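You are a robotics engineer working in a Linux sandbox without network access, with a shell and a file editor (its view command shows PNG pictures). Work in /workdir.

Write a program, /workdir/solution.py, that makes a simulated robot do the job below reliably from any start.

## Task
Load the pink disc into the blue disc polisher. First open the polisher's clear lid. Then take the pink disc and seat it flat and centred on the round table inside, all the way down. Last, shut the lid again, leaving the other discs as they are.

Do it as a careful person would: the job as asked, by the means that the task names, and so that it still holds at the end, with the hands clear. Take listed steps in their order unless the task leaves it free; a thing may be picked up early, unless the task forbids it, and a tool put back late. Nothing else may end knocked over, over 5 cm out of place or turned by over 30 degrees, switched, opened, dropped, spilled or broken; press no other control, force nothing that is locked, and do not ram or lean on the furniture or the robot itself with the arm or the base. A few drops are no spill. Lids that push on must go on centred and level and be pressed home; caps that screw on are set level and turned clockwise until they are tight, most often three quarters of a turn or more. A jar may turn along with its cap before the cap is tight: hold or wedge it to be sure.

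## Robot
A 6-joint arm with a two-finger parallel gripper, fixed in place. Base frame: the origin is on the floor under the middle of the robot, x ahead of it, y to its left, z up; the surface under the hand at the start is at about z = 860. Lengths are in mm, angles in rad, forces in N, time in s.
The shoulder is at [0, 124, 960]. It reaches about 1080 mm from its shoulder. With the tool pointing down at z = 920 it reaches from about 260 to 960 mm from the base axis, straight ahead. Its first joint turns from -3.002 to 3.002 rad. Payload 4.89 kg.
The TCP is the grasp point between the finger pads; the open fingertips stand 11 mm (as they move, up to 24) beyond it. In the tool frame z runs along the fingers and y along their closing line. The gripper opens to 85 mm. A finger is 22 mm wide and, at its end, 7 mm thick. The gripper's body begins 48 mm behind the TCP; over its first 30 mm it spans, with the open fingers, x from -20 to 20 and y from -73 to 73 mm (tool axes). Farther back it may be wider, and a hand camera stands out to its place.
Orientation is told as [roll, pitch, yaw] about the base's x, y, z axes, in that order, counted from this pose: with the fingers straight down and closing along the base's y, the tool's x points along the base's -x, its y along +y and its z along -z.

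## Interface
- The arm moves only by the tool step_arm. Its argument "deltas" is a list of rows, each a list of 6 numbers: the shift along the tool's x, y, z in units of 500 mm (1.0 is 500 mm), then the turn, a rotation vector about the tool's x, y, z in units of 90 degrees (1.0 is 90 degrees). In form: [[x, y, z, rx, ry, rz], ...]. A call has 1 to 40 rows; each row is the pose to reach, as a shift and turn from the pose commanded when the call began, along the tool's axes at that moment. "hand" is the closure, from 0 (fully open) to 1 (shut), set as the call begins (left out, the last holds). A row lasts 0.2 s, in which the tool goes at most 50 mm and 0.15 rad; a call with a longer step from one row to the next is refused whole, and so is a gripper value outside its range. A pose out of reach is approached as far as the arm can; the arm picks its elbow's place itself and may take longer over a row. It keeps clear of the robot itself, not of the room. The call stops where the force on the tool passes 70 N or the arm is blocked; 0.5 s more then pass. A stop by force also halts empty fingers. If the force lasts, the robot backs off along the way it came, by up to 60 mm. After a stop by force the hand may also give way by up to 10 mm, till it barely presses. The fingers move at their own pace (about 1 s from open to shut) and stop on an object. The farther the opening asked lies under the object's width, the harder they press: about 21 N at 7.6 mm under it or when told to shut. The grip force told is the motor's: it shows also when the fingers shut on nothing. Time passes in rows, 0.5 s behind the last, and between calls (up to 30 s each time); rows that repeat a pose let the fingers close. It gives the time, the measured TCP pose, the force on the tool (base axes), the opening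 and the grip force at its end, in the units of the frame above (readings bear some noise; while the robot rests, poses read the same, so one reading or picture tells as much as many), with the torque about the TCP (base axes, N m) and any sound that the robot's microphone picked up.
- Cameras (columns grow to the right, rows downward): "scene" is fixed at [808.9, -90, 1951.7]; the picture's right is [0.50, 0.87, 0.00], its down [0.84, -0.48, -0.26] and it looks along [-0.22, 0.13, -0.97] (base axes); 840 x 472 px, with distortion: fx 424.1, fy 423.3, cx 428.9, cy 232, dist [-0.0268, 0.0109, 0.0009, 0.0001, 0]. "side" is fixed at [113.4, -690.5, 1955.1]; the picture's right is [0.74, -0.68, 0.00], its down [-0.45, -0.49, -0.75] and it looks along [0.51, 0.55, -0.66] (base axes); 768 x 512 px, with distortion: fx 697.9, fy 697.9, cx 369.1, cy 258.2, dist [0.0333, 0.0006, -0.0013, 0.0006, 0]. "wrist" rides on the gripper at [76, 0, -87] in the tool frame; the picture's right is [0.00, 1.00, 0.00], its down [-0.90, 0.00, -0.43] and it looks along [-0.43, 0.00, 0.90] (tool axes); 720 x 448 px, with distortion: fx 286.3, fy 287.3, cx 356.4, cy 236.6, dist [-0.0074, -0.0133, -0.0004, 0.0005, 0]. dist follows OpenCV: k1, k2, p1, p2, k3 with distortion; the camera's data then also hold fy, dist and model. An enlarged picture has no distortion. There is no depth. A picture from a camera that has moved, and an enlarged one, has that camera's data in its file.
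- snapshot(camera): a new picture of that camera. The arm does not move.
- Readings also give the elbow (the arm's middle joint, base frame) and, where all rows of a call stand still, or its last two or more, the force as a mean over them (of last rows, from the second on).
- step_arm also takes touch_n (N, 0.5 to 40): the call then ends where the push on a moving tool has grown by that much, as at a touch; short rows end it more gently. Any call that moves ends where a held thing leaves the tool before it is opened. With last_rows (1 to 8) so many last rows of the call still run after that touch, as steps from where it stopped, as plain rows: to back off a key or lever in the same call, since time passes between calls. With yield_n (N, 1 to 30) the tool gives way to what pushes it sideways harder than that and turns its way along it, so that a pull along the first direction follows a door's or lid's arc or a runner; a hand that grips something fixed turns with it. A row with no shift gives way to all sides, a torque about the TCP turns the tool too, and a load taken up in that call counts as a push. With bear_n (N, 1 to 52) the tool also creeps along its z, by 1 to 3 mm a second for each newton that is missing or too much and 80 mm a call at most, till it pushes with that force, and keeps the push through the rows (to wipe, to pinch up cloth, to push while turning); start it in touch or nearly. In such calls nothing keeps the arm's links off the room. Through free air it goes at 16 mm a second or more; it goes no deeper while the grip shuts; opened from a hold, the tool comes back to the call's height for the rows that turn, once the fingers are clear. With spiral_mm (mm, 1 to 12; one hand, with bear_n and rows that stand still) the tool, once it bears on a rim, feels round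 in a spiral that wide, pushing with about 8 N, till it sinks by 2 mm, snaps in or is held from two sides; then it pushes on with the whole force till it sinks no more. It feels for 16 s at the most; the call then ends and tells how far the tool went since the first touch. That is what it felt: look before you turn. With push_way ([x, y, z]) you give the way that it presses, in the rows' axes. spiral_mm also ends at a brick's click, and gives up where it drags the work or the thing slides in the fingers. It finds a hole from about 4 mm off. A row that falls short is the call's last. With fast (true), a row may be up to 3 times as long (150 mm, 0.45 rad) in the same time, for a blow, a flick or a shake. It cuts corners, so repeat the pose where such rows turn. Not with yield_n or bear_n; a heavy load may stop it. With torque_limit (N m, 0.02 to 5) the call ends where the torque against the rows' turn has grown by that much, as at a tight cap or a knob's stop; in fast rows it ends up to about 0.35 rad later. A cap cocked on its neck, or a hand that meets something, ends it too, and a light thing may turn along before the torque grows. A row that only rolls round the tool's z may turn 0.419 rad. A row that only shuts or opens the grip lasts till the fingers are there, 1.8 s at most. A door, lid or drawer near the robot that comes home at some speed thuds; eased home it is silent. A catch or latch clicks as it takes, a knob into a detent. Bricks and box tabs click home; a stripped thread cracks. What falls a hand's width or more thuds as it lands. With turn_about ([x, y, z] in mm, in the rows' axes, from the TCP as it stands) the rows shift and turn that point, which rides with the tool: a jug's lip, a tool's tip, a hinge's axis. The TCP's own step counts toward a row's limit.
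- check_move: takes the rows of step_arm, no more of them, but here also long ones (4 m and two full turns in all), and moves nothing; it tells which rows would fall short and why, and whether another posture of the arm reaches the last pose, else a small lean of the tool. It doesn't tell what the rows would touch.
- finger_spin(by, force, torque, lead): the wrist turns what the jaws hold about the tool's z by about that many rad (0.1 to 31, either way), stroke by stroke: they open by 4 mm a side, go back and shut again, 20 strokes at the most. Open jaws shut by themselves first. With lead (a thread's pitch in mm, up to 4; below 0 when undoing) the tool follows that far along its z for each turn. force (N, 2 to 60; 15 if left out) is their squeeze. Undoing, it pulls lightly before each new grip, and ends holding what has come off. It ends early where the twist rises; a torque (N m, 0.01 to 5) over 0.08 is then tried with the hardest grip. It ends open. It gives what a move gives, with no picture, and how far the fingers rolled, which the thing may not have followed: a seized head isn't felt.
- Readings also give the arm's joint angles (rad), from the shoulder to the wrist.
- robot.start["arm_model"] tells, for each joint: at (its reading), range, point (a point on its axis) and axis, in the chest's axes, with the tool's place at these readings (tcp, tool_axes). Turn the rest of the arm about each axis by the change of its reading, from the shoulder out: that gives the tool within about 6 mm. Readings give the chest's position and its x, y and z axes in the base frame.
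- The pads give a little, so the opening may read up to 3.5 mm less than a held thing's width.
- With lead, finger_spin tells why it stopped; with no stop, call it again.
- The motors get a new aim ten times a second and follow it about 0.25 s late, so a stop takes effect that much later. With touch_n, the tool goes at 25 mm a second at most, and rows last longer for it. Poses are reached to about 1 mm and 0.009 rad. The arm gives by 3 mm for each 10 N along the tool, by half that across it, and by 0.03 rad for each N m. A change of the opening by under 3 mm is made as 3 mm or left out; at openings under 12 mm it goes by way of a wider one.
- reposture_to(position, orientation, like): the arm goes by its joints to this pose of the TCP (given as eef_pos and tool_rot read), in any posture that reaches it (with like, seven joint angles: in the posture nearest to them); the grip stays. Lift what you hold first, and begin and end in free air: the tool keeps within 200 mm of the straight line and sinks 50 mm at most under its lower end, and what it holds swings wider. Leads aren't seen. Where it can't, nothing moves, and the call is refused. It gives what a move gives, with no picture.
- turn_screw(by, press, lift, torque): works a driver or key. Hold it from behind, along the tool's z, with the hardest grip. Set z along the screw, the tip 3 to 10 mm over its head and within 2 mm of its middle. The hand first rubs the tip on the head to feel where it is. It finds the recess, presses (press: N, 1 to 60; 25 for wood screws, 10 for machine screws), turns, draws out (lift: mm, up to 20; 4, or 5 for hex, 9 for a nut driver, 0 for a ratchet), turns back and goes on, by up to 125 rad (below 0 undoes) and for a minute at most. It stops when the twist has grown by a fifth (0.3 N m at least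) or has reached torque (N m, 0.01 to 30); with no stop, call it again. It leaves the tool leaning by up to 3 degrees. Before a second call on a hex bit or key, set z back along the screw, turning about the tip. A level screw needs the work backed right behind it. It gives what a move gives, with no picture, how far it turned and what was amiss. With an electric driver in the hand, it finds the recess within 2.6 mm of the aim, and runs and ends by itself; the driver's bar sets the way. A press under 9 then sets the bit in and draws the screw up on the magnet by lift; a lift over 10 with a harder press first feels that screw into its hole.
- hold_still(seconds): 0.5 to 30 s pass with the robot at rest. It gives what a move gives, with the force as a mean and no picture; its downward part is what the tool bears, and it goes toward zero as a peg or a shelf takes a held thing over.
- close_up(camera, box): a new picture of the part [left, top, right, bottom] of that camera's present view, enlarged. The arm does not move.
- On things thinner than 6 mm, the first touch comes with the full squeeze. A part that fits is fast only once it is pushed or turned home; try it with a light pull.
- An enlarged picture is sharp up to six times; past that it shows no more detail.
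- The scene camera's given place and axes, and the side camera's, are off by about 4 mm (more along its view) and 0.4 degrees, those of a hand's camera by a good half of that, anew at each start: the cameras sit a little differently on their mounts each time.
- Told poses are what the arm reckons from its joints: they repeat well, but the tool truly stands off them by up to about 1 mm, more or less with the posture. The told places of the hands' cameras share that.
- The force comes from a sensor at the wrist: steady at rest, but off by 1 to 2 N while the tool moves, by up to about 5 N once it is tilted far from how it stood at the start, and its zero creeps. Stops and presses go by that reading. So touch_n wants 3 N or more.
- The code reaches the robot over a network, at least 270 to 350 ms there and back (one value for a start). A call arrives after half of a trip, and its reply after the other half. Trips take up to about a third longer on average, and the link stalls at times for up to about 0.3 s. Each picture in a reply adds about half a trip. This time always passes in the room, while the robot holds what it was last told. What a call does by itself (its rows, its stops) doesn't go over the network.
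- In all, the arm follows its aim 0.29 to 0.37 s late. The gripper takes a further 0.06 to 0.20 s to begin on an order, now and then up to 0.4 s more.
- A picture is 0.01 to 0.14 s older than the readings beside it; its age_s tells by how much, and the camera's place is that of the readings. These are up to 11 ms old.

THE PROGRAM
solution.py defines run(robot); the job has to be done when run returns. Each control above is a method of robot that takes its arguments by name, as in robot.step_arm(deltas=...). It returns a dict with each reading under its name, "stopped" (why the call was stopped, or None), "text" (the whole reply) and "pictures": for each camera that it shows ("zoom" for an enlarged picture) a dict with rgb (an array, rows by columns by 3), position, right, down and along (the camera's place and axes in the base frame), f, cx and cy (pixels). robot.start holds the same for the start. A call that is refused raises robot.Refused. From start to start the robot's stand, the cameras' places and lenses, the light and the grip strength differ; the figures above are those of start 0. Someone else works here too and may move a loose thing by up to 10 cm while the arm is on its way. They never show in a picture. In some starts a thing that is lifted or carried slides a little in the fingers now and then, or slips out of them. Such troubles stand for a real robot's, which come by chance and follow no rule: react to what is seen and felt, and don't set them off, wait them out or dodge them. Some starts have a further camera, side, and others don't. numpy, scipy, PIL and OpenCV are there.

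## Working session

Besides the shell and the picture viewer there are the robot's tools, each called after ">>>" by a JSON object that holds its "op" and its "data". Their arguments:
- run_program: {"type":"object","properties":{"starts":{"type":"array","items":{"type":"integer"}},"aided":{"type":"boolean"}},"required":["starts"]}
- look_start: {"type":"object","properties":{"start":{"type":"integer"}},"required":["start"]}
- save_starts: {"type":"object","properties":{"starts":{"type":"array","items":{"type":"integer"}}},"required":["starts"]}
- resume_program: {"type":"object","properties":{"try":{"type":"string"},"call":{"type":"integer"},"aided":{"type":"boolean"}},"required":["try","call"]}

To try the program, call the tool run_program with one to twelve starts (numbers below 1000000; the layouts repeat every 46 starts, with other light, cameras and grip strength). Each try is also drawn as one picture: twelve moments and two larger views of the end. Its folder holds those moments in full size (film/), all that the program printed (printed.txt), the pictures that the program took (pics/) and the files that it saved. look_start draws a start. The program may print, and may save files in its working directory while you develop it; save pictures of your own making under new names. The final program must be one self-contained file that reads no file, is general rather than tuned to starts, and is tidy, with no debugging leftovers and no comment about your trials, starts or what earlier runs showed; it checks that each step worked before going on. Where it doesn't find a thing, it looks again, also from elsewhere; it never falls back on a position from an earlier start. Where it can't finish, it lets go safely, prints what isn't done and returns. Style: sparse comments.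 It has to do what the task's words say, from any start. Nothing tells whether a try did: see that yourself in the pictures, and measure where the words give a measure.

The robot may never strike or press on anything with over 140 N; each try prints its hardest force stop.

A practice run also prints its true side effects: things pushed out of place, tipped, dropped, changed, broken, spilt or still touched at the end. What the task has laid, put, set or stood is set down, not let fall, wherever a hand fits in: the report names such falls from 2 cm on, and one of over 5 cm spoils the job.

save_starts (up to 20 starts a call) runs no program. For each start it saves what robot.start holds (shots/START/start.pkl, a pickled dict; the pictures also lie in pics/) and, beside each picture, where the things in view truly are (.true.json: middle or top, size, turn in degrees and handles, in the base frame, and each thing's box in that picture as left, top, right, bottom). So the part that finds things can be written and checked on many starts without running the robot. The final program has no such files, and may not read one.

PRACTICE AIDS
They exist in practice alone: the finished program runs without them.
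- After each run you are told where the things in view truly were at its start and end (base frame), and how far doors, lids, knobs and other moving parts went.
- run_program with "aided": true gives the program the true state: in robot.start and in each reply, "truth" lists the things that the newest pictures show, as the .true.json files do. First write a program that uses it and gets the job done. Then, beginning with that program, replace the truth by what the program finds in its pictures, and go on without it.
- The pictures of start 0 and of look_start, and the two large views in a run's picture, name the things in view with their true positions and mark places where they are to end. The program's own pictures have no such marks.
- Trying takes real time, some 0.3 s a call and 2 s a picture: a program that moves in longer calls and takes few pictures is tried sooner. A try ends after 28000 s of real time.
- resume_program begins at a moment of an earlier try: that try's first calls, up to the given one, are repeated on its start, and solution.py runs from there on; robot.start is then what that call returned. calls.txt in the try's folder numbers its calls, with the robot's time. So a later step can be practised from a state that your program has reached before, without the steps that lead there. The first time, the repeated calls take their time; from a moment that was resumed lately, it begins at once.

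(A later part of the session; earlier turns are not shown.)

>>> {"op": "run_program", "data": {"starts": [2022,3024,3025,3026,3027,3028,3029,3030,3031,3032,3033,3034]}}

```text
start 2022: the program ran to its end; ended at 136 s after 65 calls; force stops 0; side effects: none; picture: runs/036_start2022/film.png
truly, at the start (base frame, mm): disc polisher lid middle [747.0, 153.0, 940.0], turned to -0.0 degrees (shut 0.0, open 100.0); disc middle [832.0, -157.0, 926.0], turned -45.0 degrees; disc polisher well top [750.0, 156.0, 917.0], turned -45.0 degrees; disc middle [769.0, -221.0, 926.0], turned -45.0 degrees; disc middle [801.0, -189.0, 926.0], turned -45.0 degrees; disc polisher clean key middle [709.0, 44.0, 939.0], slid to -0.0 (shut 0.0, open 3.0); disc polisher repair key middle [638.0, 115.0, 939.0], slid to -0.0 (shut 0.0, open 3.0); disc middle [864.0, -126.0, 926.0], turned -45.0 degrees; disc stand middle [834.0, -155.0, 880.0], turned -45.0 degrees
truly, at the end (base frame, mm): disc polisher lid middle [747.0, 153.0, 940.0], turned to -0.0 degrees (shut 0.0, open 100.0); disc middle [748.0, 156.0, 918.0], turned 180.0 degrees; disc polisher well top [749.0, 156.0, 917.0], turned -45.0 degrees; disc polisher repair key middle [638.0, 115.0, 939.0], slid to -0.0 (shut 0.0, open 3.0); disc polisher clean key middle [709.0, 44.0, 939.0], slid to -0.0 (shut 0.0, open 3.0); disc copier verify key middle [506.0, 252.0, 1037.0], slid to -0.0 (shut 0.0, open 3.0); disc polisher middle [735.0, 142.0, 897.0], turned -45.0 degrees; disc polisher table middle [749.0, 156.0, 914.0], turned to -0.3 degrees (shut 0.0, open 360.0); disc copier copy key middle [450.0, 308.0, 1037.0], slid to -0.0 (shut 0.0, open 3.0); disc copier upper tray middle [516.0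, 318.0, 968.0], slid to 0.0 (shut 0.0, open 150.0); disc middle [801.0, -189.0, 926.0], turned -45.0 degrees; disc middle [769.0, -221.0, 926.0], turned -45.0 degrees; disc copier middle [566.0, 368.0, 980.0], turned -45.0 degrees; disc copier lower tray middle [516.0, 318.0, 898.0], slid to 0.0 (shut 0.0, open 150.0); disc middle [864.0, -126.0, 926.0], turned -45.0 degrees; disc middle [896.0, -94.0, 926.0], turned -45.0 degrees
truly, parts that move: disc polisher lid turns from 0 (shut) to 100 (open) degrees: -0 at the start, -0 to 97.9 on the way, -0 at the end; disc polisher clean key slides from 0 (shut) to 3 (open) mm: -0 at the start, -0 to -0 on the way, -0 at the end; disc polisher repair key slides from 0 (shut) to 3 (open) mm: -0 at the start, -0 to -0 on the way, -0 at the end; disc copier verify key slides from 0 (shut) to 3 (open) mm: -0 at the start, -0 to -0 on the way, -0 at the end; disc copier upper tray slides from 0 (shut) to 150 (open) mm: 0 at the start, 0 to 0 on the way, 0 at the end; disc copier copy key slides from 0 (shut) to 3 (open) mm: -0 at the start, -0 to -0 on the way, -0 at the end; disc copier lower tray slides from 0 (shut) to 150 (open) mm: 0 at the start, 0 to 0 on the way, 0 at the end; disc polisher table turns from 0 (shut) to 360 (open) degrees: -0 at the start, -0.3 to -0 on the way, -0.3 at the end

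start 3024: the program ran to its end; ended at 138 s after 65 calls; force stops 0; side effects: none; picture: runs/036_start3024/film.png
truly, at the start (base frame, mm): disc polisher lid middle [712.0, 118.0, 940.0], turned to -0.0 degrees (shut 0.0, open 100.0); disc middle [797.0, -193.0, 926.0], turned -45.0 degrees; disc polisher well top [714.0, 120.0, 917.0], turned -45.0 degrees
truly, at the end (base frame, mm): disc polisher lid middle [712.0, 118.0, 940.0], turned to 0.0 degrees (shut 0.0, open 100.0); disc middle [714.0, 120.0, 918.0], turned -179.0 degrees; disc polisher well top [714.0, 120.0, 917.0], turned -45.0 degrees; disc polisher repair key middle [603.0, 79.0, 939.0], slid to -0.0 (shut 0.0, open 3.0); disc polisher clean key middle [673.0, 9.0, 939.0], slid to -0.0 (shut 0.0, open 3.0); disc copier verify key middle [471.0, 217.0, 1037.0], slid to -0.0 (shut 0.0, open 3.0); disc polisher middle [700.0, 106.0, 897.0], turned -45.0 degrees; disc polisher table middle [714.0, 120.0, 914.0], turned to -0.2 degrees (shut 0.0, open 360.0); disc copier copy key middle [414.0, 273.0, 1037.0], slid to -0.0 (shut 0.0, open 3.0); disc copier upper tray middle [481.0, 283.0, 968.0], slid to 0.0 (shut 0.0, open 150.0); disc middle [765.0, -224.0, 926.0], turned -45.0 degrees; disc middle [734.0, -256.0, 926.0], turned -45.0 degrees; disc copier middle [530.0, 333.0, 980.0], turned -45.0 degrees; disc copier lower tray middle [481.0, 283.0, 898.0], slid to 0.0 (shut 0.0, open 150.0); disc middle [829.0, -161.0, 926.0], turned -45.0 degrees; disc middle [861.0, -129.0, 926.0], turned -45.0 degrees
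truly, parts that move: disc polisher lid turns from 0 (shut) to 100 (open) degrees: -0 at the start, -0 to 96.7 on the way, 0 at the end; disc polisher repair key slides from 0 (shut) to 3 (open) mm: -0 at the start, -0 to -0 on the way, -0 at the end; disc copier verify key slides from 0 (shut) to 3 (open) mm: -0 at the start, -0 to -0 on the way, -0 at the end; disc polisher clean key slides from 0 (shut) to 3 (open) mm: -0 at the start, -0 to -0 on the way, -0 at the end; disc copier upper tray slides from 0 (shut) to 150 (open) mm: 0 at the start, 0 to 0 on the way, 0 at the end; disc copier copy key slides from 0 (shut) to 3 (open) mm: -0 at the start, -0 to -0 on the way, -0 at the end; disc copier lower tray slides from 0 (shut) to 150 (open) mm: 0 at the start, 0 to 0 on the way, 0 at the end; disc polisher table turns from 0 (shut) to 360 (open) degrees: -0 at the start, -0.7 to -0 on the way, -0.2 at the end

start 3025: the program ran to its end; ended at 138 s after 65 calls; force stops 0; side effects: none; picture: runs/036_start3025/film.png
truly, at the start (base frame, mm): disc polisher lid middle [747.0, 153.0, 940.0], turned to -0.0 degrees (shut 0.0, open 100.0); disc middle [832.0, -158.0, 926.0], turned -45.0 degrees; disc polisher well top [750.0, 156.0, 917.0], turned -45.0 degrees; disc copier copy key middle [450.0, 308.0, 1037.0], slid to -0.0 (shut 0.0, open 3.0); disc copier verify key middle [506.0, 252.0, 1037.0], slid to -0.0 (shut 0.0, open 3.0); disc copier upper tray middle [516.0, 318.0, 968.0], slid to 0.0 (shut 0.0, open 150.0); disc copier middle [566.0, 368.0, 980.0], turned -45.0 degrees
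truly, at the end (base frame, mm): disc polisher lid middle [747.0, 153.0, 940.0], turned to 0.3 degrees (shut 0.0, open 100.0); disc middle [748.0, 156.0, 918.0], turned 180.0 degrees; disc polisher well top [750.0, 156.0, 917.0], turned -45.0 degrees; disc polisher repair key middle [638.0, 115.0, 939.0], slid to -0.0 (shut 0.0, open 3.0); disc polisher clean key middle [709.0, 44.0, 939.0], slid to -0.0 (shut 0.0, open 3.0); disc copier verify key middle [506.0, 252.0, 1037.0], slid to -0.0 (shut 0.0, open 3.0); disc polisher middle [735.0, 141.0, 897.0], turned -45.0 degrees; disc polisher table middle [750.0, 156.0, 914.0], turned to -0.2 degrees (shut 0.0, open 360.0); disc copier copy key middle [450.0, 308.0, 1037.0], slid to -0.0 (shut 0.0, open 3.0); disc copier upper tray middle [516.0, 318.0, 968.0], slid to 0.0 (shut 0.0, open 150.0); disc middle [801.0, -189.0, 926.0], turned -45.0 degrees; disc middle [769.0, -221.0, 926.0], turned -45.0 degrees; disc copier middle [566.0, 368.0, 980.0], turned -45.0 degrees; disc copier lower tray middle [516.0, 318.0, 898.0], slid to 0.0 (shut 0.0, open 150.0); disc middle [864.0, -126.0, 926.0], turned -45.0 degrees; disc middle [896.0, -94.0, 926.0], turned -45.0 degrees
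truly, parts that move: disc polisher lid turns from 0 (shut) to 100 (open) degrees: -0 at the start, -0 to 97 on the way, 0.3 at the end; disc copier copy key slides from 0 (shut) to 3 (open) mm: -0 at the start, -0 to -0 on the way, -0 at the end; disc copier verify key slides from 0 (shut) to 3 (open) mm: -0 at the start, -0 to -0 on the way, -0 at the end; disc copier upper tray slides from 0 (shut) to 150 (open) mm: 0 at the start, 0 to 0 on the way, 0 at the end; disc polisher repair key slides from 0 (shut) to 3 (open) mm: -0 at the start, -0 to -0 on the way, -0 at the end; disc polisher clean key slides from 0 (shut) to 3 (open) mm: -0 at the start, -0 to -0 on the way, -0 at the end; disc copier lower tray slides from 0 (shut) to 150 (open) mm: 0 at the start, 0 to 0 on the way, 0 at the end; disc polisher table turns from 0 (shut) to 360 (open) degrees: -0 at the start, -0.3 to -0 on the way, -0.2 at the end

start 3026: the program ran to its end; ended at 135 s after 65 calls; force stops 0; side effects: none; picture: runs/036_start3026/film.png
truly, at the start (base frame, mm): disc polisher lid middle [782.0, 118.0, 940.0], turned to -0.0 degrees (shut 0.0, open 100.0); disc middle [868.0, -193.0, 926.0], turned -45.0 degrees; disc polisher well top [785.0, 120.0, 917.0], turned -45.0 degrees; disc copier verify key middle [542.0, 216.0, 1037.0], slid to -0.0 (shut 0.0, open 3.0); disc copier copy key middle [485.0, 273.0, 1037.0], slid to -0.0 (shut 0.0, open 3.0); disc copier upper tray middle [552.0, 283.0, 968.0], slid to 0.0 (shut 0.0, open 150.0); disc polisher repair key middle [673.0, 79.0, 939.0], slid to -0.0 (shut 0.0, open 3.0)
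truly, at the end (base frame, mm): disc polisher lid middle [782.0, 118.0, 940.0], turned to -0.0 degrees (shut 0.0, open 100.0); disc middle [784.0, 120.0, 918.0], turned -180.0 degrees; disc polisher well top [785.0, 120.0, 917.0], turned -45.0 degrees; disc polisher repair key middle [673.0, 79.0, 939.0], slid to -0.0 (shut 0.0, open 3.0); disc polisher clean key middle [744.0, 9.0, 939.0], slid to -0.0 (shut 0.0, open 3.0); disc copier verify key middle [542.0, 216.0, 1037.0], slid to -0.0 (shut 0.0, open 3.0); disc polisher middle [771.0, 106.0, 897.0], turned -45.0 degrees; disc polisher table middle [785.0, 120.0, 914.0], turned to -0.6 degrees (shut 0.0, open 360.0); disc copier copy key middle [485.0, 273.0, 1037.0], slid to -0.0 (shut 0.0, open 3.0); disc copier upper tray middle [552.0, 283.0, 968.0], slid to 0.0 (shut 0.0, open 150.0); disc middle [836.0, -225.0, 926.0], turned -45.0 degrees; disc middle [804.0, -256.0, 926.0], turned -45.0 degrees; disc copier middle [601.0, 332.0, 980.0], turned -45.0 degrees; disc copier lower tray middle [552.0, 283.0, 898.0], slid to 0.0 (shut 0.0, open 150.0); disc middle [900.0, -161.0, 926.0], turned -45.0 degrees; disc middle [931.0, -129.0, 926.0], turned -45.0 degrees
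truly, parts that move: disc polisher lid turns from 0 (shut) to 100 (open) degrees: -0 at the start, -0 to 96.9 on the way, -0 at the end; disc copier verify key slides from 0 (shut) to 3 (open) mm: -0 at the start, -0 to -0 on the way, -0 at the end; disc copier copy key slides from 0 (shut) to 3 (open) mm: -0 at the start, -0 to -0 on the way, -0 at the end; disc copier upper tray slides from 0 (shut) to 150 (open) mm: 0 at the start, 0 to 0 on the way, 0 at the end; disc polisher repair key slides from 0 (shut) to 3 (open) mm: -0 at the start, -0 to -0 on the way, -0 at the end; disc polisher clean key slides from 0 (shut) to 3 (open) mm: -0 at the start, -0 to -0 on the way, -0 at the end; disc copier lower tray slides from 0 (shut) to 150 (open) mm: 0 at the start, 0 to 0 on the way, 0 at the end; disc polisher table turns from 0 (shut) to 360 (open) degrees: -0 at the start, -0.6 to -0 on the way, -0.6 at the end

start 3027: the program ran to its end; ended at 220 s after 110 calls; force stops 0; side effects: none; picture: runs/036_start3027/film.png
truly, at the start (base frame, mm): disc polisher lid middle [712.0, 118.0, 940.0], turned to -0.0 degrees (shut 0.0, open 100.0); disc middle [797.0, -193.0, 926.0], turned -45.0 degrees; disc polisher well top [714.0, 120.0, 917.0], turned -45.0 degrees; disc copier copy key middle [414.0, 273.0, 1037.0], slid to -0.0 (shut 0.0, open 3.0); disc copier verify key middle [471.0, 216.0, 1037.0], slid to -0.0 (shut 0.0, open 3.0); disc copier upper tray middle [481.0, 283.0, 968.0], slid to 0.0 (shut 0.0, open 150.0); disc copier middle [530.0, 332.0, 980.0], turned -45.0 degrees; slide scanner scan key middle [235.0, 450.0, 974.0], slid to -0.0 (shut 0.0, open 3.0); disc copier lower tray middle [481.0, 283.0, 898.0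], slid to 0.0 (shut 0.0, open 150.0); slide scanner middle [276.0, 460.0, 915.0], turned -45.0 degrees; slide scanner film switch middle [239.0, 383.0, 894.0], turned to -0.0 degrees (shut 0.0, open 40.0)
truly, at the end (base frame, mm): disc polisher lid middle [712.0, 118.0, 941.0], turned to 0.7 degrees (shut 0.0, open 100.0); disc middle [714.0, 120.0, 918.0], turned 179.0 degrees; disc polisher well top [714.0, 121.0, 917.0], turned -45.0 degrees; disc polisher repair key middle [603.0, 79.0, 939.0], slid to -0.0 (shut 0.0, open 3.0); disc polisher clean key middle [674.0, 9.0, 939.0], slid to -0.0 (shut 0.0, open 3.0); disc copier verify key middle [471.0, 216.0, 1037.0], slid to -0.0 (shut 0.0, open 3.0); disc polisher middle [700.0, 106.0, 897.0], turned -45.0 degrees; disc polisher table middle [714.0, 121.0, 914.0], turned to -0.6 degrees (shut 0.0, open 360.0); disc copier copy key middle [414.0, 273.0, 1037.0], slid to -0.0 (shut 0.0, open 3.0); disc copier upper tray middle [481.0, 283.0, 968.0], slid to 0.0 (shut 0.0, open 150.0); disc middle [768.0, -225.0, 926.0], turned -44.0 degrees; disc middle [737.0, -256.0, 926.0], turned -44.0 degrees; disc copier middle [530.0, 332.0, 980.0], turned -45.0 degrees; disc copier lower tray middle [481.0, 283.0, 898.0], slid to 0.0 (shut 0.0, open 150.0); disc middle [831.0, -159.0, 926.0], turned -44.0 degrees; disc middle [862.0, -128.0, 926.0], turned -44.0 degrees
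truly, parts that move: disc polisher lid turns from 0 (shut) to 100 (open) degrees: -0 at the start, -0 to 97.2 on the way, 0.7 at the end; disc copier copy key slides from 0 (shut) to 3 (open) mm: -0 at the start, -0 to -0 on the way, -0 at the end; disc copier verify key slides from 0 (shut) to 3 (open) mm: -0 at the start, -0 to -0 on the way, -0 at the end; disc copier upper tray slides from 0 (shut) to 150 (open) mm: 0 at the start, 0 to 0 on the way, 0 at the end; slide scanner scan key slides from 0 (shut) to 3 (open) mm: -0 at the start, -0 to -0 on the way, -0 at the end; disc copier lower tray slides from 0 (shut) to 150 (open) mm: 0 at the start, 0 to 0 on the way, 0 at the end; slide scanner film switch turns from 0 (shut) to 40 (open) degrees: -0 at the start, -0 to -0 on the way, -0 at the end; disc polisher repair key slides from 0 (shut) to 3 (open) mm: -0 at the start, -0 to -0 on the way, -0 at the end

start 3028: the program ran to its end; ended at 145 s after 65 calls; force stops 0; side effects: none; picture: runs/036_start3028/film.png
truly, at the start (base frame, mm): disc polisher lid middle [747.0, 153.0, 940.0], turned to -0.0 degrees (shut 0.0, open 100.0); disc middle [832.0, -158.0, 926.0], turned -45.0 degrees; disc polisher well top [750.0, 156.0, 917.0], turned -45.0 degrees; disc copier verify key middle [506.0, 252.0, 1037.0], slid to -0.0 (shut 0.0, open 3.0); disc copier copy key middle [450.0, 308.0, 1037.0], slid to -0.0 (shut 0.0, open 3.0); disc polisher repair key middle [638.0, 115.0, 939.0], slid to -0.0 (shut 0.0, open 3.0); disc copier upper tray middle [516.0, 318.0, 968.0], slid to 0.0 (shut 0.0, open 150.0); disc copier middle [566.0, 368.0, 980.0], turned -45.0 degrees; disc polisher clean key middle [709.0, 44.0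, 939.0], slid to -0.0 (shut 0.0, open 3.0); disc copier lower tray middle [516.0, 318.0, 898.0], slid to 0.0 (shut 0.0, open 150.0); disc polisher middle [735.0, 141.0, 897.0], turned -45.0 degrees
truly, at the end (base frame, mm): disc polisher lid middle [747.0, 153.0, 940.0], turned to -0.0 degrees (shut 0.0, open 100.0); disc middle [750.0, 154.0, 918.0], turned 180.0 degrees; disc polisher well top [750.0, 156.0, 917.0], turned -45.0 degrees; disc polisher repair key middle [638.0, 115.0, 939.0], slid to -0.0 (shut 0.0, open 3.0); disc polisher clean key middle [708.0, 44.0, 939.0], slid to -0.0 (shut 0.0, open 3.0); disc copier verify key middle [506.0, 252.0, 1037.0], slid to -0.0 (shut 0.0, open 3.0); disc polisher middle [735.0, 141.0, 897.0], turned -45.0 degrees; disc polisher table middle [750.0, 156.0, 914.0], turned to -0.5 degrees (shut 0.0, open 360.0); disc copier copy key middle [450.0, 308.0, 1037.0], slid to -0.0 (shut 0.0, open 3.0); disc copier upper tray middle [516.0, 318.0, 968.0], slid to 0.0 (shut 0.0, open 150.0); disc middle [801.0, -189.0, 926.0], turned -45.0 degrees; disc middle [769.0, -221.0, 926.0], turned -45.0 degrees; disc copier middle [566.0, 368.0, 980.0], turned -45.0 degrees; disc copier lower tray middle [516.0, 318.0, 898.0], slid to 0.0 (shut 0.0, open 150.0); disc middle [864.0, -126.0, 926.0], turned -45.0 degrees; disc middle [896.0, -94.0, 926.0], turned -45.0 degrees
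truly, parts that move: disc polisher lid turns from 0 (shut) to 100 (open) degrees: -0 at the start, -0 to 97.3 on the way, -0 at the end; disc copier verify key slides from 0 (shut) to 3 (open) mm: -0 at the start, -0 to -0 on the way, -0 at the end; disc copier copy key slides from 0 (shut) to 3 (open) mm: -0 at the start, -0 to -0 on the way, -0 at the end; disc polisher repair key slides from 0 (shut) to 3 (open) mm: -0 at the start, -0 to -0 on the way, -0 at the end; disc copier upper tray slides from 0 (shut) to 150 (open) mm: 0 at the start, 0 to 0 on the way, 0 at the end; disc polisher clean key slides from 0 (shut) to 3 (open) mm: -0 at the start, -0 to -0 on the way, -0 at the end; disc copier lower tray slides from 0 (shut) to 150 (open) mm: 0 at the start, 0 to 0 on the way, 0 at the end; disc polisher table turns from 0 (shut) to 360 (open) degrees: 0 at the start, -0.6 to 0 on the way, -0.5 at the end

start 3029: the program ran to its end; ended at 149 s after 65 calls; force stops 0; side effects: none; picture: runs/036_start3029/film.png
truly, at the start (base frame, mm): disc polisher lid middle [712.0, 118.0, 940.0], turned to -0.0 degrees (shut 0.0, open 100.0); disc middle [797.0, -193.0, 926.0], turned -45.0 degrees; disc polisher well top [714.0, 120.0, 917.0], turned -45.0 degrees; disc copier verify key middle [471.0, 216.0, 1037.0], slid to -0.0 (shut 0.0, open 3.0); disc copier copy key middle [414.0, 273.0, 1037.0], slid to -0.0 (shut 0.0, open 3.0); disc polisher repair key middle [603.0, 79.0, 939.0], slid to -0.0 (shut 0.0, open 3.0); disc copier upper tray middle [481.0, 283.0, 968.0], slid to 0.0 (shut 0.0, open 150.0); disc copier middle [530.0, 332.0, 980.0], turned -45.0 degrees; disc polisher clean key middle [673.0, 9.0, 939.0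], slid to -0.0 (shut 0.0, open 3.0)
truly, at the end (base frame, mm): disc polisher lid middle [712.0, 118.0, 940.0], turned to -0.0 degrees (shut 0.0, open 100.0); disc middle [713.0, 120.0, 918.0], turned -180.0 degrees; disc polisher well top [714.0, 120.0, 917.0], turned -45.0 degrees; disc polisher repair key middle [603.0, 79.0, 939.0], slid to -0.0 (shut 0.0, open 3.0); disc polisher clean key middle [673.0, 9.0, 939.0], slid to -0.0 (shut 0.0, open 3.0); disc copier verify key middle [471.0, 216.0, 1037.0], slid to -0.0 (shut 0.0, open 3.0); disc polisher middle [700.0, 106.0, 897.0], turned -45.0 degrees; disc polisher table middle [714.0, 120.0, 914.0], turned to -0.5 degrees (shut 0.0, open 360.0); disc copier copy key middle [414.0, 273.0, 1037.0], slid to -0.0 (shut 0.0, open 3.0); disc copier upper tray middle [481.0, 283.0, 968.0], slid to 0.0 (shut 0.0, open 150.0); disc middle [765.0, -225.0, 926.0], turned -45.0 degrees; disc middle [734.0, -256.0, 926.0], turned -45.0 degrees; disc copier middle [530.0, 332.0, 980.0], turned -45.0 degrees; disc copier lower tray middle [481.0, 283.0, 898.0], slid to 0.0 (shut 0.0, open 150.0); disc middle [829.0, -161.0, 926.0], turned -45.0 degrees; disc middle [861.0, -129.0, 926.0], turned -45.0 degrees
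truly, parts that move: disc polisher lid turns from 0 (shut) to 100 (open) degrees: -0 at the start, -0 to 96.5 on the way, -0 at the end; disc copier verify key slides from 0 (shut) to 3 (open) mm: -0 at the start, -0 to -0 on the way, -0 at the end; disc copier copy key slides from 0 (shut) to 3 (open) mm: -0 at the start, -0 to -0 on the way, -0 at the end; disc polisher repair key slides from 0 (shut) to 3 (open) mm: -0 at the start, -0 to -0 on the way, -0 at the end; disc copier upper tray slides from 0 (shut) to 150 (open) mm: 0 at the start, 0 to 0 on the way, 0 at the end; disc polisher clean key slides from 0 (shut) to 3 (open) mm: -0 at the start, -0 to -0 on the way, -0 at the end; disc copier lower tray slides from 0 (shut) to 150 (open) mm: 0 at the start, 0 to 0 on the way, 0 at the end; disc polisher table turns from 0 (shut) to 360 (open) degrees: 0 at the start, -0.5 to 0 on the way, -0.5 at the end

start 3030: the program ran to its end; ended at 163 s after 73 calls; force stops 0; side effects: none; picture: runs/036_start3030/film.png
truly, at the start (base frame, mm): disc polisher lid middle [747.0, 153.0, 940.0], turned to -0.0 degrees (shut 0.0, open 100.0); disc middle [832.0, -157.0, 926.0], turned -45.0 degrees; disc polisher well top [750.0, 156.0, 917.0], turned -45.0 degrees; disc copier verify key middle [506.0, 252.0, 1037.0], slid to -0.0 (shut 0.0, open 3.0); disc polisher repair key middle [638.0, 115.0, 939.0], slid to -0.0 (shut 0.0, open 3.0); disc copier copy key middle [450.0, 308.0, 1037.0], slid to -0.0 (shut 0.0, open 3.0); disc polisher clean key middle [709.0, 44.0, 939.0], slid to -0.0 (shut 0.0, open 3.0); disc copier upper tray middle [516.0, 318.0, 968.0], slid to 0.0 (shut 0.0, open 150.0)
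truly, at the end (base frame, mm): disc polisher lid middle [747.0, 153.0, 940.0], turned to -0.0 degrees (shut 0.0, open 100.0); disc middle [748.0, 155.0, 918.0], turned -180.0 degrees; disc polisher well top [749.0, 156.0, 917.0], turned -45.0 degrees; disc polisher repair key middle [638.0, 115.0, 939.0], slid to -0.0 (shut 0.0, open 3.0); disc polisher clean key middle [709.0, 44.0, 939.0], slid to -0.0 (shut 0.0, open 3.0); disc copier verify key middle [506.0, 252.0, 1037.0], slid to -0.0 (shut 0.0, open 3.0); disc polisher middle [735.0, 142.0, 897.0], turned -45.0 degrees; disc polisher table middle [749.0, 156.0, 914.0], turned to 0.3 degrees (shut 0.0, open 360.0); disc copier copy key middle [450.0, 308.0, 1037.0], slid to -0.0 (shut 0.0, open 3.0); disc copier upper tray middle [516.0, 318.0, 968.0], slid to 0.0 (shut 0.0, open 150.0); disc middle [801.0, -189.0, 926.0], turned -45.0 degrees; disc middle [769.0, -221.0, 926.0], turned -45.0 degrees; disc copier middle [566.0, 368.0, 980.0], turned -45.0 degrees; disc copier lower tray middle [516.0, 318.0, 898.0], slid to 0.0 (shut 0.0, open 150.0); disc middle [864.0, -126.0, 926.0], turned -45.0 degrees; disc middle [896.0, -94.0, 926.0], turned -45.0 degrees
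truly, parts that move: disc polisher lid turns from 0 (shut) to 100 (open) degrees: -0 at the start, -0 to 97.2 on the way, -0 at the end; disc copier verify key slides from 0 (shut) to 3 (open) mm: -0 at the start, -0 to -0 on the way, -0 at the end; disc polisher repair key slides from 0 (shut) to 3 (open) mm: -0 at the start, -0 to -0 on the way, -0 at the end; disc copier copy key slides from 0 (shut) to 3 (open) mm: -0 at the start, -0 to -0 on the way, -0 at the end; disc polisher clean key slides from 0 (shut) to 3 (open) mm: -0 at the start, -0 to -0 on the way, -0 at the end; disc copier upper tray slides from 0 (shut) to 150 (open) mm: 0 at the start, 0 to 0 on the way, 0 at the end; disc copier lower tray slides from 0 (shut) to 150 (open) mm: 0 at the start, 0 to 0 on the way, 0 at the end; disc polisher table turns from 0 (shut) to 360 (open) degrees: -0 at the start, -0.3 to 0.3 on the way, 0.3 at the end

start 3031: the program ran to its end; ended at 137 s after 65 calls; force stops 0; side effects: none; picture: runs/036_start3031/film.png
truly, at the start (base frame, mm): disc polisher lid middle [747.0, 153.0, 940.0], turned to -0.0 degrees (shut 0.0, open 100.0); disc middle [832.0, -158.0, 926.0], turned -45.0 degrees; disc polisher well top [750.0, 156.0, 917.0], turned -45.0 degrees; disc copier copy key middle [450.0, 308.0, 1037.0], slid to -0.0 (shut 0.0, open 3.0); slide scanner scan key middle [271.0, 486.0, 974.0], slid to -0.0 (shut 0.0, open 3.0); disc copier verify key middle [506.0, 252.0, 1037.0], slid to -0.0 (shut 0.0, open 3.0); slide scanner film switch middle [274.0, 418.0, 894.0], turned to -0.0 degrees (shut 0.0, open 40.0); photo slide middle [153.0, 407.0, 891.0], turned -45.0 degrees; photo slide middle [130.0, 385.0,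 891.0], turned -45.0 degrees; photo slide middle [175.0, 430.0, 891.0], turned -45.0 degrees; photo slide middle [107.0, 362.0, 891.0], turned -45.0 degrees; slide scanner middle [311.0, 495.0, 915.0], turned -45.0 degrees; disc copier upper tray middle [516.0, 318.0, 968.0], slid to 0.0 (shut 0.0, open 150.0); slide holder middle [141.0, 396.0, 870.0], turned -45.0 degrees; disc copier middle [566.0, 368.0, 980.0], turned -45.0 degrees; reel recorder take-up reel middle [151.0, 678.0, 1130.0], turned to 0.0 degrees (shut 0.0, open 360.0)
truly, at the end (base frame, mm): disc polisher lid middle [747.0, 153.0, 940.0], turned to -0.0 degrees (shut 0.0, open 100.0); disc middle [749.0, 156.0, 918.0], turned -179.0 degrees; disc polisher well top [750.0, 156.0, 917.0], turned -45.0 degrees; disc polisher repair key middle [638.0, 115.0, 939.0], slid to -0.0 (shut 0.0, open 3.0); disc polisher clean key middle [709.0, 44.0, 939.0], slid to -0.0 (shut 0.0, open 3.0); disc copier verify key middle [506.0, 252.0, 1037.0], slid to -0.0 (shut 0.0, open 3.0); disc polisher middle [735.0, 141.0, 897.0], turned -45.0 degrees; disc polisher table middle [750.0, 156.0, 914.0], turned to -0.2 degrees (shut 0.0, open 360.0); disc copier copy key middle [450.0, 308.0, 1037.0], slid to -0.0 (shut 0.0, open 3.0); disc copier upper tray middle [516.0, 318.0, 968.0], slid to 0.0 (shut 0.0, open 150.0); disc middle [801.0, -189.0, 926.0], turned -45.0 degrees; disc middle [769.0, -221.0, 926.0], turned -45.0 degrees; disc copier middle [566.0, 368.0, 980.0], turned -45.0 degrees; disc copier lower tray middle [516.0, 318.0, 898.0], slid to 0.0 (shut 0.0, open 150.0); disc middle [864.0, -126.0, 926.0], turned -45.0 degrees; disc middle [896.0, -94.0, 926.0], turned -45.0 degrees
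truly, parts that move: disc polisher lid turns from 0 (shut) to 100 (open) degrees: -0 at the start, -0 to 97.7 on the way, -0 at the end; disc copier copy key slides from 0 (shut) to 3 (open) mm: -0 at the start, -0 to -0 on the way, -0 at the end; slide scanner scan key slides from 0 (shut) to 3 (open) mm: -0 at the start, -0 to -0 on the way, -0 at the end; disc copier verify key slides from 0 (shut) to 3 (open) mm: -0 at the start, -0 to -0 on the way, -0 at the end; slide scanner film switch turns from 0 (shut) to 40 (open) degrees: -0 at the start, -0 to -0 on the way, -0 at the end; disc copier upper tray slides from 0 (shut) to 150 (open) mm: 0 at the start, 0 to 0 on the way, 0 at the end; reel recorder take-up reel turns from 0 (shut) to 360 (open) degrees: 0 at the start, 0 to 0 on the way, 0 at the end; disc polisher repair key slides from 0 (shut) to 3 (open) mm: -0 at the start, -0 to -0 on the way, -0 at the end

start 3032: the program ran to its end; ended at 137 s after 65 calls; force stops 0; side effects: none; picture: runs/036_start3032/film.png
truly, at the start (base frame, mm): disc polisher lid middle [747.0, 153.0, 940.0], turned to -0.0 degrees (shut 0.0, open 100.0); disc middle [832.0, -157.0, 926.0], turned -45.0 degrees; disc polisher well top [750.0, 156.0, 917.0], turned -45.0 degrees; disc copier verify key middle [506.0, 252.0, 1037.0], slid to -0.0 (shut 0.0, open 3.0); disc polisher repair key middle [638.0, 115.0, 939.0], slid to -0.0 (shut 0.0, open 3.0); disc copier copy key middle [450.0, 308.0, 1037.0], slid to -0.0 (shut 0.0, open 3.0); disc polisher clean key middle [709.0, 44.0, 939.0], slid to -0.0 (shut 0.0, open 3.0)
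truly, at the end (base frame, mm): disc polisher lid middle [747.0, 153.0, 940.0], turned to 0.0 degrees (shut 0.0, open 100.0); disc middle [749.0, 155.0, 918.0], turned 179.0 degrees; disc polisher well top [749.0, 156.0, 917.0], turned -45.0 degrees; disc polisher repair key middle [638.0, 115.0, 939.0], slid to -0.0 (shut 0.0, open 3.0); disc polisher clean key middle [709.0, 44.0, 939.0], slid to -0.0 (shut 0.0, open 3.0); disc copier verify key middle [506.0, 252.0, 1037.0], slid to -0.0 (shut 0.0, open 3.0); disc polisher middle [735.0, 142.0, 897.0], turned -45.0 degrees; disc polisher table middle [749.0, 156.0, 914.0], turned to -0.1 degrees (shut 0.0, open 360.0); disc copier copy key middle [450.0, 308.0, 1037.0], slid to -0.0 (shut 0.0, open 3.0); disc copier upper tray middle [516.0, 318.0, 968.0], slid to 0.0 (shut 0.0, open 150.0); disc middle [801.0, -189.0, 926.0], turned -45.0 degrees; disc middle [769.0, -221.0, 926.0], turned -45.0 degrees; disc copier middle [566.0, 368.0, 980.0], turned -45.0 degrees; disc copier lower tray middle [516.0, 318.0, 898.0], slid to 0.0 (shut 0.0, open 150.0); disc middle [864.0, -126.0, 926.0], turned -45.0 degrees; disc middle [896.0, -94.0, 926.0], turned -45.0 degrees
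truly, parts that move: disc polisher lid turns from 0 (shut) to 100 (open) degrees: -0 at the start, -0 to 96.6 on the way, 0 at the end; disc copier verify key slides from 0 (shut) to 3 (open) mm: -0 at the start, -0 to -0 on the way, -0 at the end; disc polisher repair key slides from 0 (shut) to 3 (open) mm: -0 at the start, -0 to -0 on the way, -0 at the end; disc copier copy key slides from 0 (shut) to 3 (open) mm: -0 at the start, -0 to -0 on the way, -0 at the end; disc polisher clean key slides from 0 (shut) to 3 (open) mm: -0 at the start, -0 to -0 on the way, -0 at the end; disc copier upper tray slides from 0 (shut) to 150 (open) mm: 0 at the start, 0 to 0 on the way, 0 at the end; disc copier lower tray slides from 0 (shut) to 150 (open) mm: 0 at the start, 0 to 0 on the way, 0 at the end; disc polisher table turns from 0 (shut) to 360 (open) degrees: -0 at the start, -0.3 to -0 on the way, -0.1 at the end

start 3033: the program ran to its end; ended at 141 s after 65 calls; force stops 0; side effects: none; picture: runs/036_start3033/film.png
truly, at the start (base frame, mm): disc polisher lid middle [747.0, 153.0, 940.0], turned to -0.0 degrees (shut 0.0, open 100.0); disc middle [832.0, -157.0, 926.0], turned -45.0 degrees; disc polisher well top [750.0, 156.0, 917.0], turned -45.0 degrees
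truly, at the end (base frame, mm): disc polisher lid middle [747.0, 153.0, 940.0], turned to -0.0 degrees (shut 0.0, open 100.0); disc middle [749.0, 154.0, 918.0], turned -180.0 degrees; disc polisher well top [749.0, 156.0, 917.0], turned -45.0 degrees; disc polisher repair key middle [638.0, 115.0, 939.0], slid to -0.0 (shut 0.0, open 3.0); disc polisher clean key middle [709.0, 44.0, 939.0], slid to -0.0 (shut 0.0, open 3.0); disc copier verify key middle [506.0, 252.0, 1037.0], slid to -0.0 (shut 0.0, open 3.0); disc polisher middle [735.0, 142.0, 897.0], turned -45.0 degrees; disc polisher table middle [749.0, 156.0, 914.0], turned to 0.8 degrees (shut 0.0, open 360.0); disc copier copy key middle [450.0, 308.0, 1037.0], slid to -0.0 (shut 0.0, open 3.0); disc copier upper tray middle [516.0, 318.0, 968.0], slid to 0.0 (shut 0.0, open 150.0); disc middle [801.0, -189.0, 926.0], turned -45.0 degrees; disc middle [769.0, -221.0, 926.0], turned -45.0 degrees; disc copier middle [566.0, 368.0, 980.0], turned -45.0 degrees; disc copier lower tray middle [516.0, 318.0, 898.0], slid to 0.0 (shut 0.0, open 150.0); disc middle [864.0, -126.0, 926.0], turned -45.0 degrees; disc middle [896.0, -94.0, 926.0], turned -45.0 degrees
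truly, parts that move: disc polisher lid turns from 0 (shut) to 100 (open) degrees: -0 at the start, -0 to 96.9 on the way, -0 at the end; disc polisher repair key slides from 0 (shut) to 3 (open) mm: -0 at the start, -0 to -0 on the way, -0 at the end; disc polisher clean key slides from 0 (shut) to 3 (open) mm: -0 at the start, -0 to -0 on the way, -0 at the end; disc copier verify key slides from 0 (shut) to 3 (open) mm: -0 at the start, -0 to -0 on the way, -0 at the end; disc copier upper tray slides from 0 (shut) to 150 (open) mm: 0 at the start, 0 to 0 on the way, 0 at the end; disc copier copy key slides from 0 (shut) to 3 (open) mm: -0 at the start, -0 to -0 on the way, -0 at the end; disc copier lower tray slides from 0 (shut) to 150 (open) mm: 0 at the start, 0 to 0 on the way, 0 at the end; disc polisher table turns from 0 (shut) to 360 (open) degrees: 0 at the start, -0.4 to 0.8 on the way, 0.8 at the end

start 3034: the program ran to its end; ended at 139 s after 65 calls; force stops 0; side effects: none; picture: runs/036_start3034/film.png
truly, at the start (base frame, mm): disc polisher lid middle [747.0, 153.0, 940.0], turned to -0.0 degrees (shut 0.0, open 100.0); disc middle [832.0, -157.0, 926.0], turned -45.0 degrees; disc polisher well top [750.0, 156.0, 917.0], turned -45.0 degrees; disc copier copy key middle [450.0, 308.0, 1037.0], slid to -0.0 (shut 0.0, open 3.0); slide scanner scan key middle [271.0, 486.0, 974.0], slid to -0.0 (shut 0.0, open 3.0); disc copier verify key middle [506.0, 252.0, 1037.0], slid to -0.0 (shut 0.0, open 3.0); reel recorder take-up reel middle [151.0, 678.0, 1130.0], turned to 0.0 degrees (shut 0.0, open 360.0); slide scanner middle [311.0, 495.0, 915.0], turned -45.0 degrees; slide scanner film switch middle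 [274.0, 418.0, 894.0], turned to -0.0 degrees (shut 0.0, open 40.0); disc copier upper tray middle [516.0, 318.0, 968.0], slid to 0.0 (shut 0.0, open 150.0); photo slide middle [175.0, 430.0, 891.0], turned -45.0 degrees; disc copier middle [566.0, 368.0, 980.0], turned -45.0 degrees; photo slide middle [153.0, 407.0, 891.0], turned -45.0 degrees; photo slide middle [130.0, 385.0, 891.0], turned -45.0 degrees; photo slide middle [107.0, 362.0, 891.0], turned -45.0 degrees; slide holder middle [141.0, 396.0, 870.0], turned -45.0 degrees
truly, at the end (base frame, mm): disc polisher lid middle [747.0, 153.0, 940.0], turned to -0.0 degrees (shut 0.0, open 100.0); disc middle [750.0, 155.0, 918.0], turned -179.0 degrees; disc polisher well top [749.0, 156.0, 917.0], turned -45.0 degrees; disc polisher repair key middle [638.0, 115.0, 939.0], slid to -0.0 (shut 0.0, open 3.0); disc polisher clean key middle [709.0, 44.0, 939.0], slid to -0.0 (shut 0.0, open 3.0); disc copier verify key middle [506.0, 252.0, 1037.0], slid to -0.0 (shut 0.0, open 3.0); disc polisher middle [735.0, 142.0, 897.0], turned -45.0 degrees; disc polisher table middle [749.0, 156.0, 914.0], turned to -0.2 degrees (shut 0.0, open 360.0); disc copier copy key middle [450.0, 308.0, 1037.0], slid to -0.0 (shut 0.0, open 3.0); disc copier upper tray middle [516.0, 318.0, 968.0], slid to 0.0 (shut 0.0, open 150.0); disc middle [801.0, -189.0, 926.0], turned -45.0 degrees; disc middle [769.0, -221.0, 926.0], turned -45.0 degrees; disc copier middle [566.0, 368.0, 980.0], turned -45.0 degrees; disc copier lower tray middle [516.0, 318.0, 898.0], slid to 0.0 (shut 0.0, open 150.0); disc middle [864.0, -126.0, 926.0], turned -45.0 degrees; disc middle [896.0, -94.0, 926.0], turned -45.0 degrees
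truly, parts that move: disc polisher lid turns from 0 (shut) to 100 (open) degrees: -0 at the start, -0 to 97 on the way, -0 at the end; disc copier copy key slides from 0 (shut) to 3 (open) mm: -0 at the start, -0 to -0 on the way, -0 at the end; slide scanner scan key slides from 0 (shut) to 3 (open) mm: -0 at the start, -0 to -0 on the way, -0 at the end; disc copier verify key slides from 0 (shut) to 3 (open) mm: -0 at the start, -0 to -0 on the way, -0 at the end; reel recorder take-up reel turns from 0 (shut) to 360 (open) degrees: 0 at the start, 0 to 0 on the way, 0 at the end; slide scanner film switch turns from 0 (shut) to 40 (open) degrees: -0 at the start, -0 to -0 on the way, -0 at the end; disc copier upper tray slides from 0 (shut) to 150 (open) mm: 0 at the start, 0 to 0 on the way, 0 at the end; disc polisher repair key slides from 0 (shut) to 3 (open) mm: -0 at the start, -0 to -0 on the way, -0 at the end
```

```bash
cd /workdir/runs; for d in 036_*; do printf "%s " $d; awk '{c=$4; printf "%s",(c=="step_arm")?"m":(c=="snapshot")?"S":(c=="check_move")?"c":"Z"}' $d/calls.txt; echo " $(cat $d/printed.txt | head -2)"; done; ls 036_start3027/pics; cut -c1-150 036_start3027/calls.txt | sed -n 22,85p
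```

```text
036_start2022 cmmScmmSmmmmmmmmmmSmmmSmcmScmScmSmmmmmmSmmmmmmmmmmmSZmSmmmmmmmmmm 
036_start3024 cmmScmmSmmmmmmmmmmSmmmSmcmScmScmSmmmmmmSmmmmmmmmmmmSZmSmmmmmmmmmm 
036_start3025 cmmScmmSmmmmmmmmmmSmmmSmcmScmScmSmmmmmmSmmmmmmmmmmmSZmSmmmmmmmmmm 
036_start3026 cmmScmmSmmmmmmmmmmSmmmSmcmScmScmSmmmmmmSmmmmmmmmmmmSZmSmmmmmmmmmm 
036_start3027 cmmScmmSmmmmmmmmmmSmmmSmcmScmScmSmmmmmmcmScmScmSmmmmmmmcmScmSccmSccmSmmmmmmmSmmmmmmmmmmmSZmmmmmmSZmSmmmmmmmmmm 
036_start3028 cmmScmmSmmmmmmmmmmSmmmSmcmScmScmSmmmmmmSmmmmmmmmmmmSZmSmmmmmmmmmm 
036_start3029 cmmScmmSmmmmmmmmmmSmmmSmcmScmScmSmmmmmmSmmmmmmmmmmmSZmSmmmmmmmmmm 
036_start3030 cmmScmmSmmmmmmmmmmSmmmSmcmScmScmSmmmmmmSmmmmmmmmmmmSZmmmmmmSZmSmmmmmmmmmm 
036_start3031 cmmScmmSmmmmmmmmmmSmmmSmcmScmScmSmmmmmmSmmmmmmmmmmmSZmSmmmmmmmmmm 
036_start3032 cmmScmmSmmmmmmmmmmSmmmSmcmScmScmSmmmmmmSmmmmmmmmmmmSZmSmmmmmmmmmm 
036_start3033 cmmScmmSmmmmmmmmmmSmmmSmcmScmScmSmmmmmmSmmmmmmmmmmmSZmSmmmmmmmmmm 
036_start3034 cmmScmmSmmmmmmmmmmSmmmSmcmScmScmSmmmmmmSmmmmmmmmmmmSZmSmmmmmmmmmm 
000_scene.json
000_scene.png
000_side.json
000_side.png
000_wrist.json
000_wrist.png
005_wrist.json
005_wrist.png
010_wrist.json
010_wrist.png
025_wrist.json
025_wrist.png
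030_wrist.json
030_wrist.png
035_wrist.json
035_wrist.png
039_wrist.json
039_wrist.png
043_wrist.json
043_wrist.png
055_wrist.json
055_wrist.png
058_wrist.json
058_wrist.png
062_wrist.json
062_wrist.png
075_wrist.json
075_wrist.png
078_wrist.json
078_wrist.png
083_wrist.json
083_wrist.png
087_wrist.json
087_wrist.png
097_wrist.json
097_wrist.png
112_wrist.json
112_wrist.png
113_zoom.json
113_zoom.png
122_wrist.json
122_wrist.png
123_zoom.json
123_zoom.png
125_wrist.json
125_wrist.png
22 52.0 s step_arm
23 52.4 s snapshot
24 54.2 s step_arm
25 54.5 s check_move
26 59.0 s step_arm
27 59.4 s snapshot
28 60.0 s check_move
29 63.8 s step_arm
30 64.1 s snapshot
31 64.8 s check_move
32 66.4 s step_arm
33 66.8 s snapshot
34 68.5 s step_arm
35 72.4 s step_arm
36 74.2 s step_arm
37 76.4 s step_arm
38 78.0 s step_arm
39 80.8 s step_arm
40 81.1 s check_move
41 85.3 s step_arm
42 85.7 s snapshot
43 86.4 s check_move
44 90.1 s step_arm
45 90.5 s snapshot
46 91.1 s check_move
47 92.7 s step_arm
48 93.1 s snapshot
49 94.8 s step_arm
50 98.8 s step_arm
51 100.6 s step_arm
52 102.6 s step_arm
53 104.7 s step_arm
54 106.6 s step_arm
55 109.6 s step_arm
56 110.0 s check_move
57 114.2 s step_arm
58 114.6 s snapshot
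59 115.1 s check_move
60 118.0 s step_arm
61 118.4 s snapshot
62 119.0 s check_move
63 119.4 s check_move
64 123.7 s step_arm
65 124.0 s snapshot
66 124.6 s check_move
67 125.0 s check_move
68 126.6 s step_arm
69 126.9 s snapshot
70 128.7 s step_arm
71 131.3 s step_arm
72 133.1 s step_arm
73 135.1 s step_arm
74 137.7 s step_arm
75 142.8 s step_arm
76 144.0 s step_arm
77 144.3 s snapshot
78 145.9 s step_arm
79 148.8 s step_arm
80 150.3 s step_arm
81 153.7 s step_arm
82 155.6 s step_arm
83 156.8 s step_arm
84 158.4 s step_arm
85 163.4 s step_arm
```

View /workdir/runs/036_start3027/film.png

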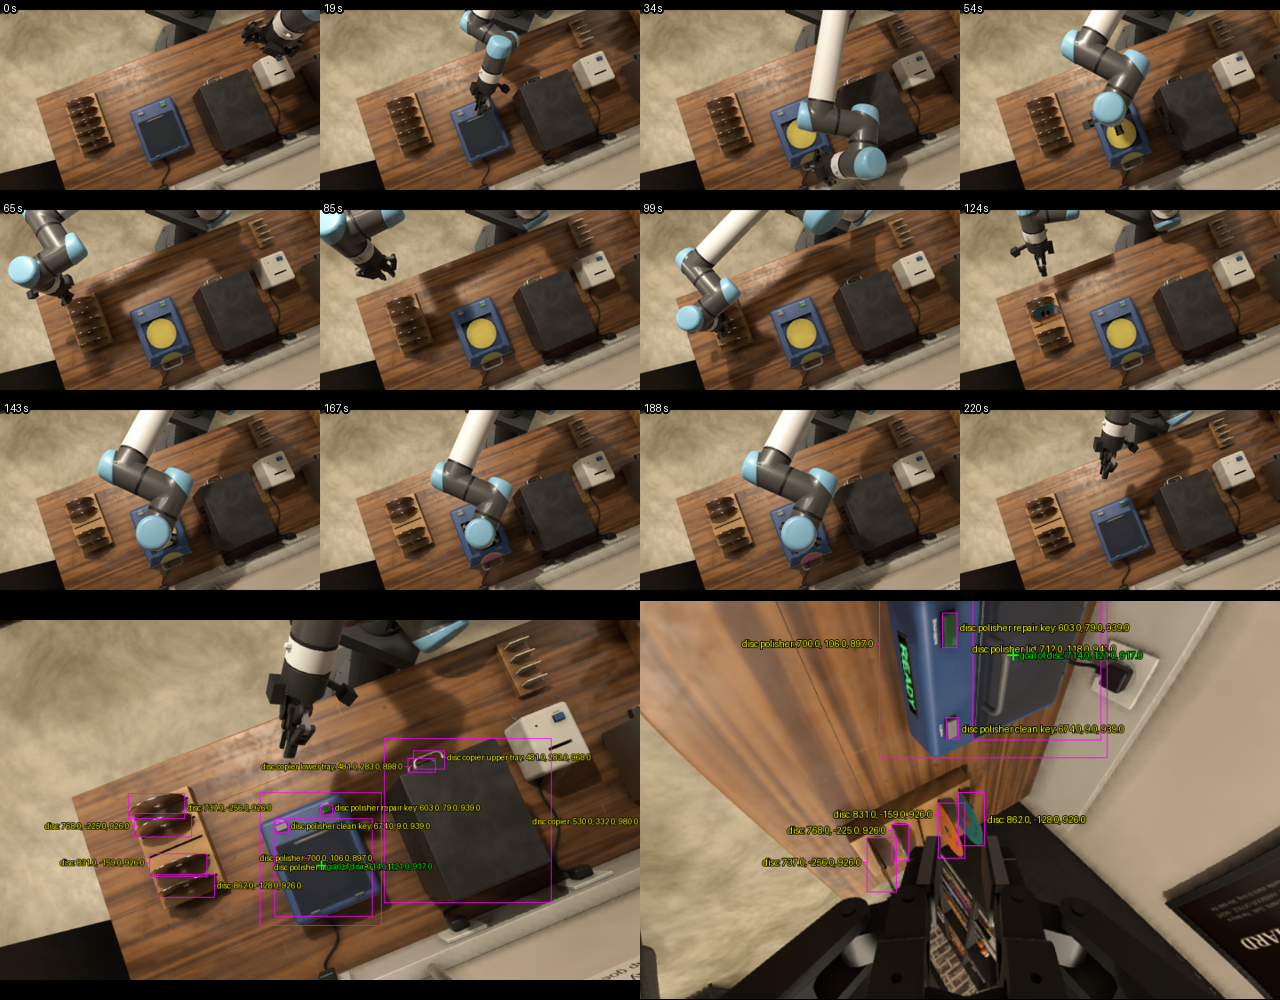

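```bash
cd /workdir/dev; cat hook.py; tail -14 ../runs/036_start3027/calls.txt; tail -14 ../runs/036_start3025/calls.txt; ls
```

```text
# ---- development hook
import builtins as _b, inspect as _i, pickle as _pk
np.set_printoptions(precision=1, suppress=True, linewidth=200)
def _log(*a):
    with open('log.txt','a') as f: _b.print(*a,file=f)
class _Proxy:
    def __init__(s,r): s.r=r; s.start=r.start; s.Refused=r.Refused; s.n=0
    def __getattr__(s,name):
        def call(**kw):
            rep=getattr(s.r,name)(**kw); s.n+=1
            who=[f.function for f in _i.stack()[1:6] if f.function not in('attempt','feel','close_up','move','grip','travel','picture','reaches','wrapped')][0]
            if name=='step_arm':
                _log(s.n,who,rep['t'],np.array(rep['eef_pos']),'f',np.array(rep['force']),'w',rep['grip_width'],'q6',rep['joint angles'][-1],(rep['stopped'] or '')[:70],[l for l in rep['text'].split('\n') if 'sound' in l or 'hear' in l or 'short' in l] or '')
            elif name=='check_move':
                if 'every row' not in rep['text']: _log(s.n,who,rep['text'][:300])
            elif 'truth' in rep and rep['truth']:
                _log(s.n,who,'truth',[(t['centre'],t.get('tilt'),t.get('yaw')) for t in rep['truth'] if t['name']=='disc'][:1],[t['now'] for t in rep['truth'] if t['name']=='disc polisher lid'])
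            return rep
        return call
def _wrap(f,name,extra=None):
    def wrapped(*a,**k):
        r=f(*a,**k); _log('   >>',name,r,extra(a[0]) if extra else ''); return r
    return wrapped
fit_standing=_wrap(fit_standing,'fit_standing'); measure_polisher=_wrap(measure_polisher,'measure_polisher')
Job.measure_table=_wrap(Job.measure_table,'measure_table',lambda j:(j.table,j.arm.camera_error))
Job.view_polisher=_wrap(Job.view_polisher,'view_polisher',lambda j:(j.table,np.degrees(np.arctan2(j.back[1],j.back[0])) if j.back is not None else 0))
for _n in ('disc_offset','grip_disc','draw_disc','lay_disc','take_bar','let_go','grasp_lean'): setattr(Job,_n,_wrap(getattr(Job,_n),_n))
for _n in ('turn_lid',): setattr(Job,_n,_wrap(getattr(Job,_n),_n,lambda j:j.lid_angle))
_ti=Trouble.__init__
def _tinit(s,*a): _ti(s,*a); _log('   !! Trouble',*a)
Trouble.__init__=_tinit
fit_lying=_wrap(fit_lying,'fit_lying')
_run=run
def run(robot): _run(_Proxy(robot))
97 188.4 s snapshot
98 188.9 s close_up
99 190.3 s step_arm
100 190.7 s snapshot
101 194.3 s step_arm
102 195.5 s step_arm
103 198.2 s step_arm
104 201.1 s step_arm
105 206.2 s step_arm
106 209.9 s step_arm
107 212.6 s step_arm
108 215.4 s step_arm
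109 217.5 s step_arm
110 219.5 s step_arm
52 108.1 s snapshot
53 108.5 s close_up
54 109.8 s step_arm
55 110.1 s snapshot
56 113.5 s step_arm
57 114.6 s step_arm
58 117.3 s step_arm
59 119.7 s step_arm
60 124.6 s step_arm
61 128.1 s step_arm
62 130.6 s step_arm
63 133.8 s step_arm
64 135.6 s step_arm
65 137.5 s step_arm
e1.py
e10.py
e2.py
e3.py
e4.py
e5.py
e6.py
e7.py
e8.py
e9.py
exp_nudge.py
hook.py
hook_bias.py
hook_drop.py
hook_move.py
hook_views.py
ik.py
lib.py
main.py
main_v1.py
main_v2.py
main_v3.py
main_v4.py
main_v5.py
mont.py
ortho.py
t2.py
t3.py
t4.py
t_diff.py
t_floor.py
t_look.py
t_off.py
t_offline.py
vis0.py
```

```bash
cd /workdir/dev; cat main.py hook.py > ../solution.py
```

```text
(no output)
```

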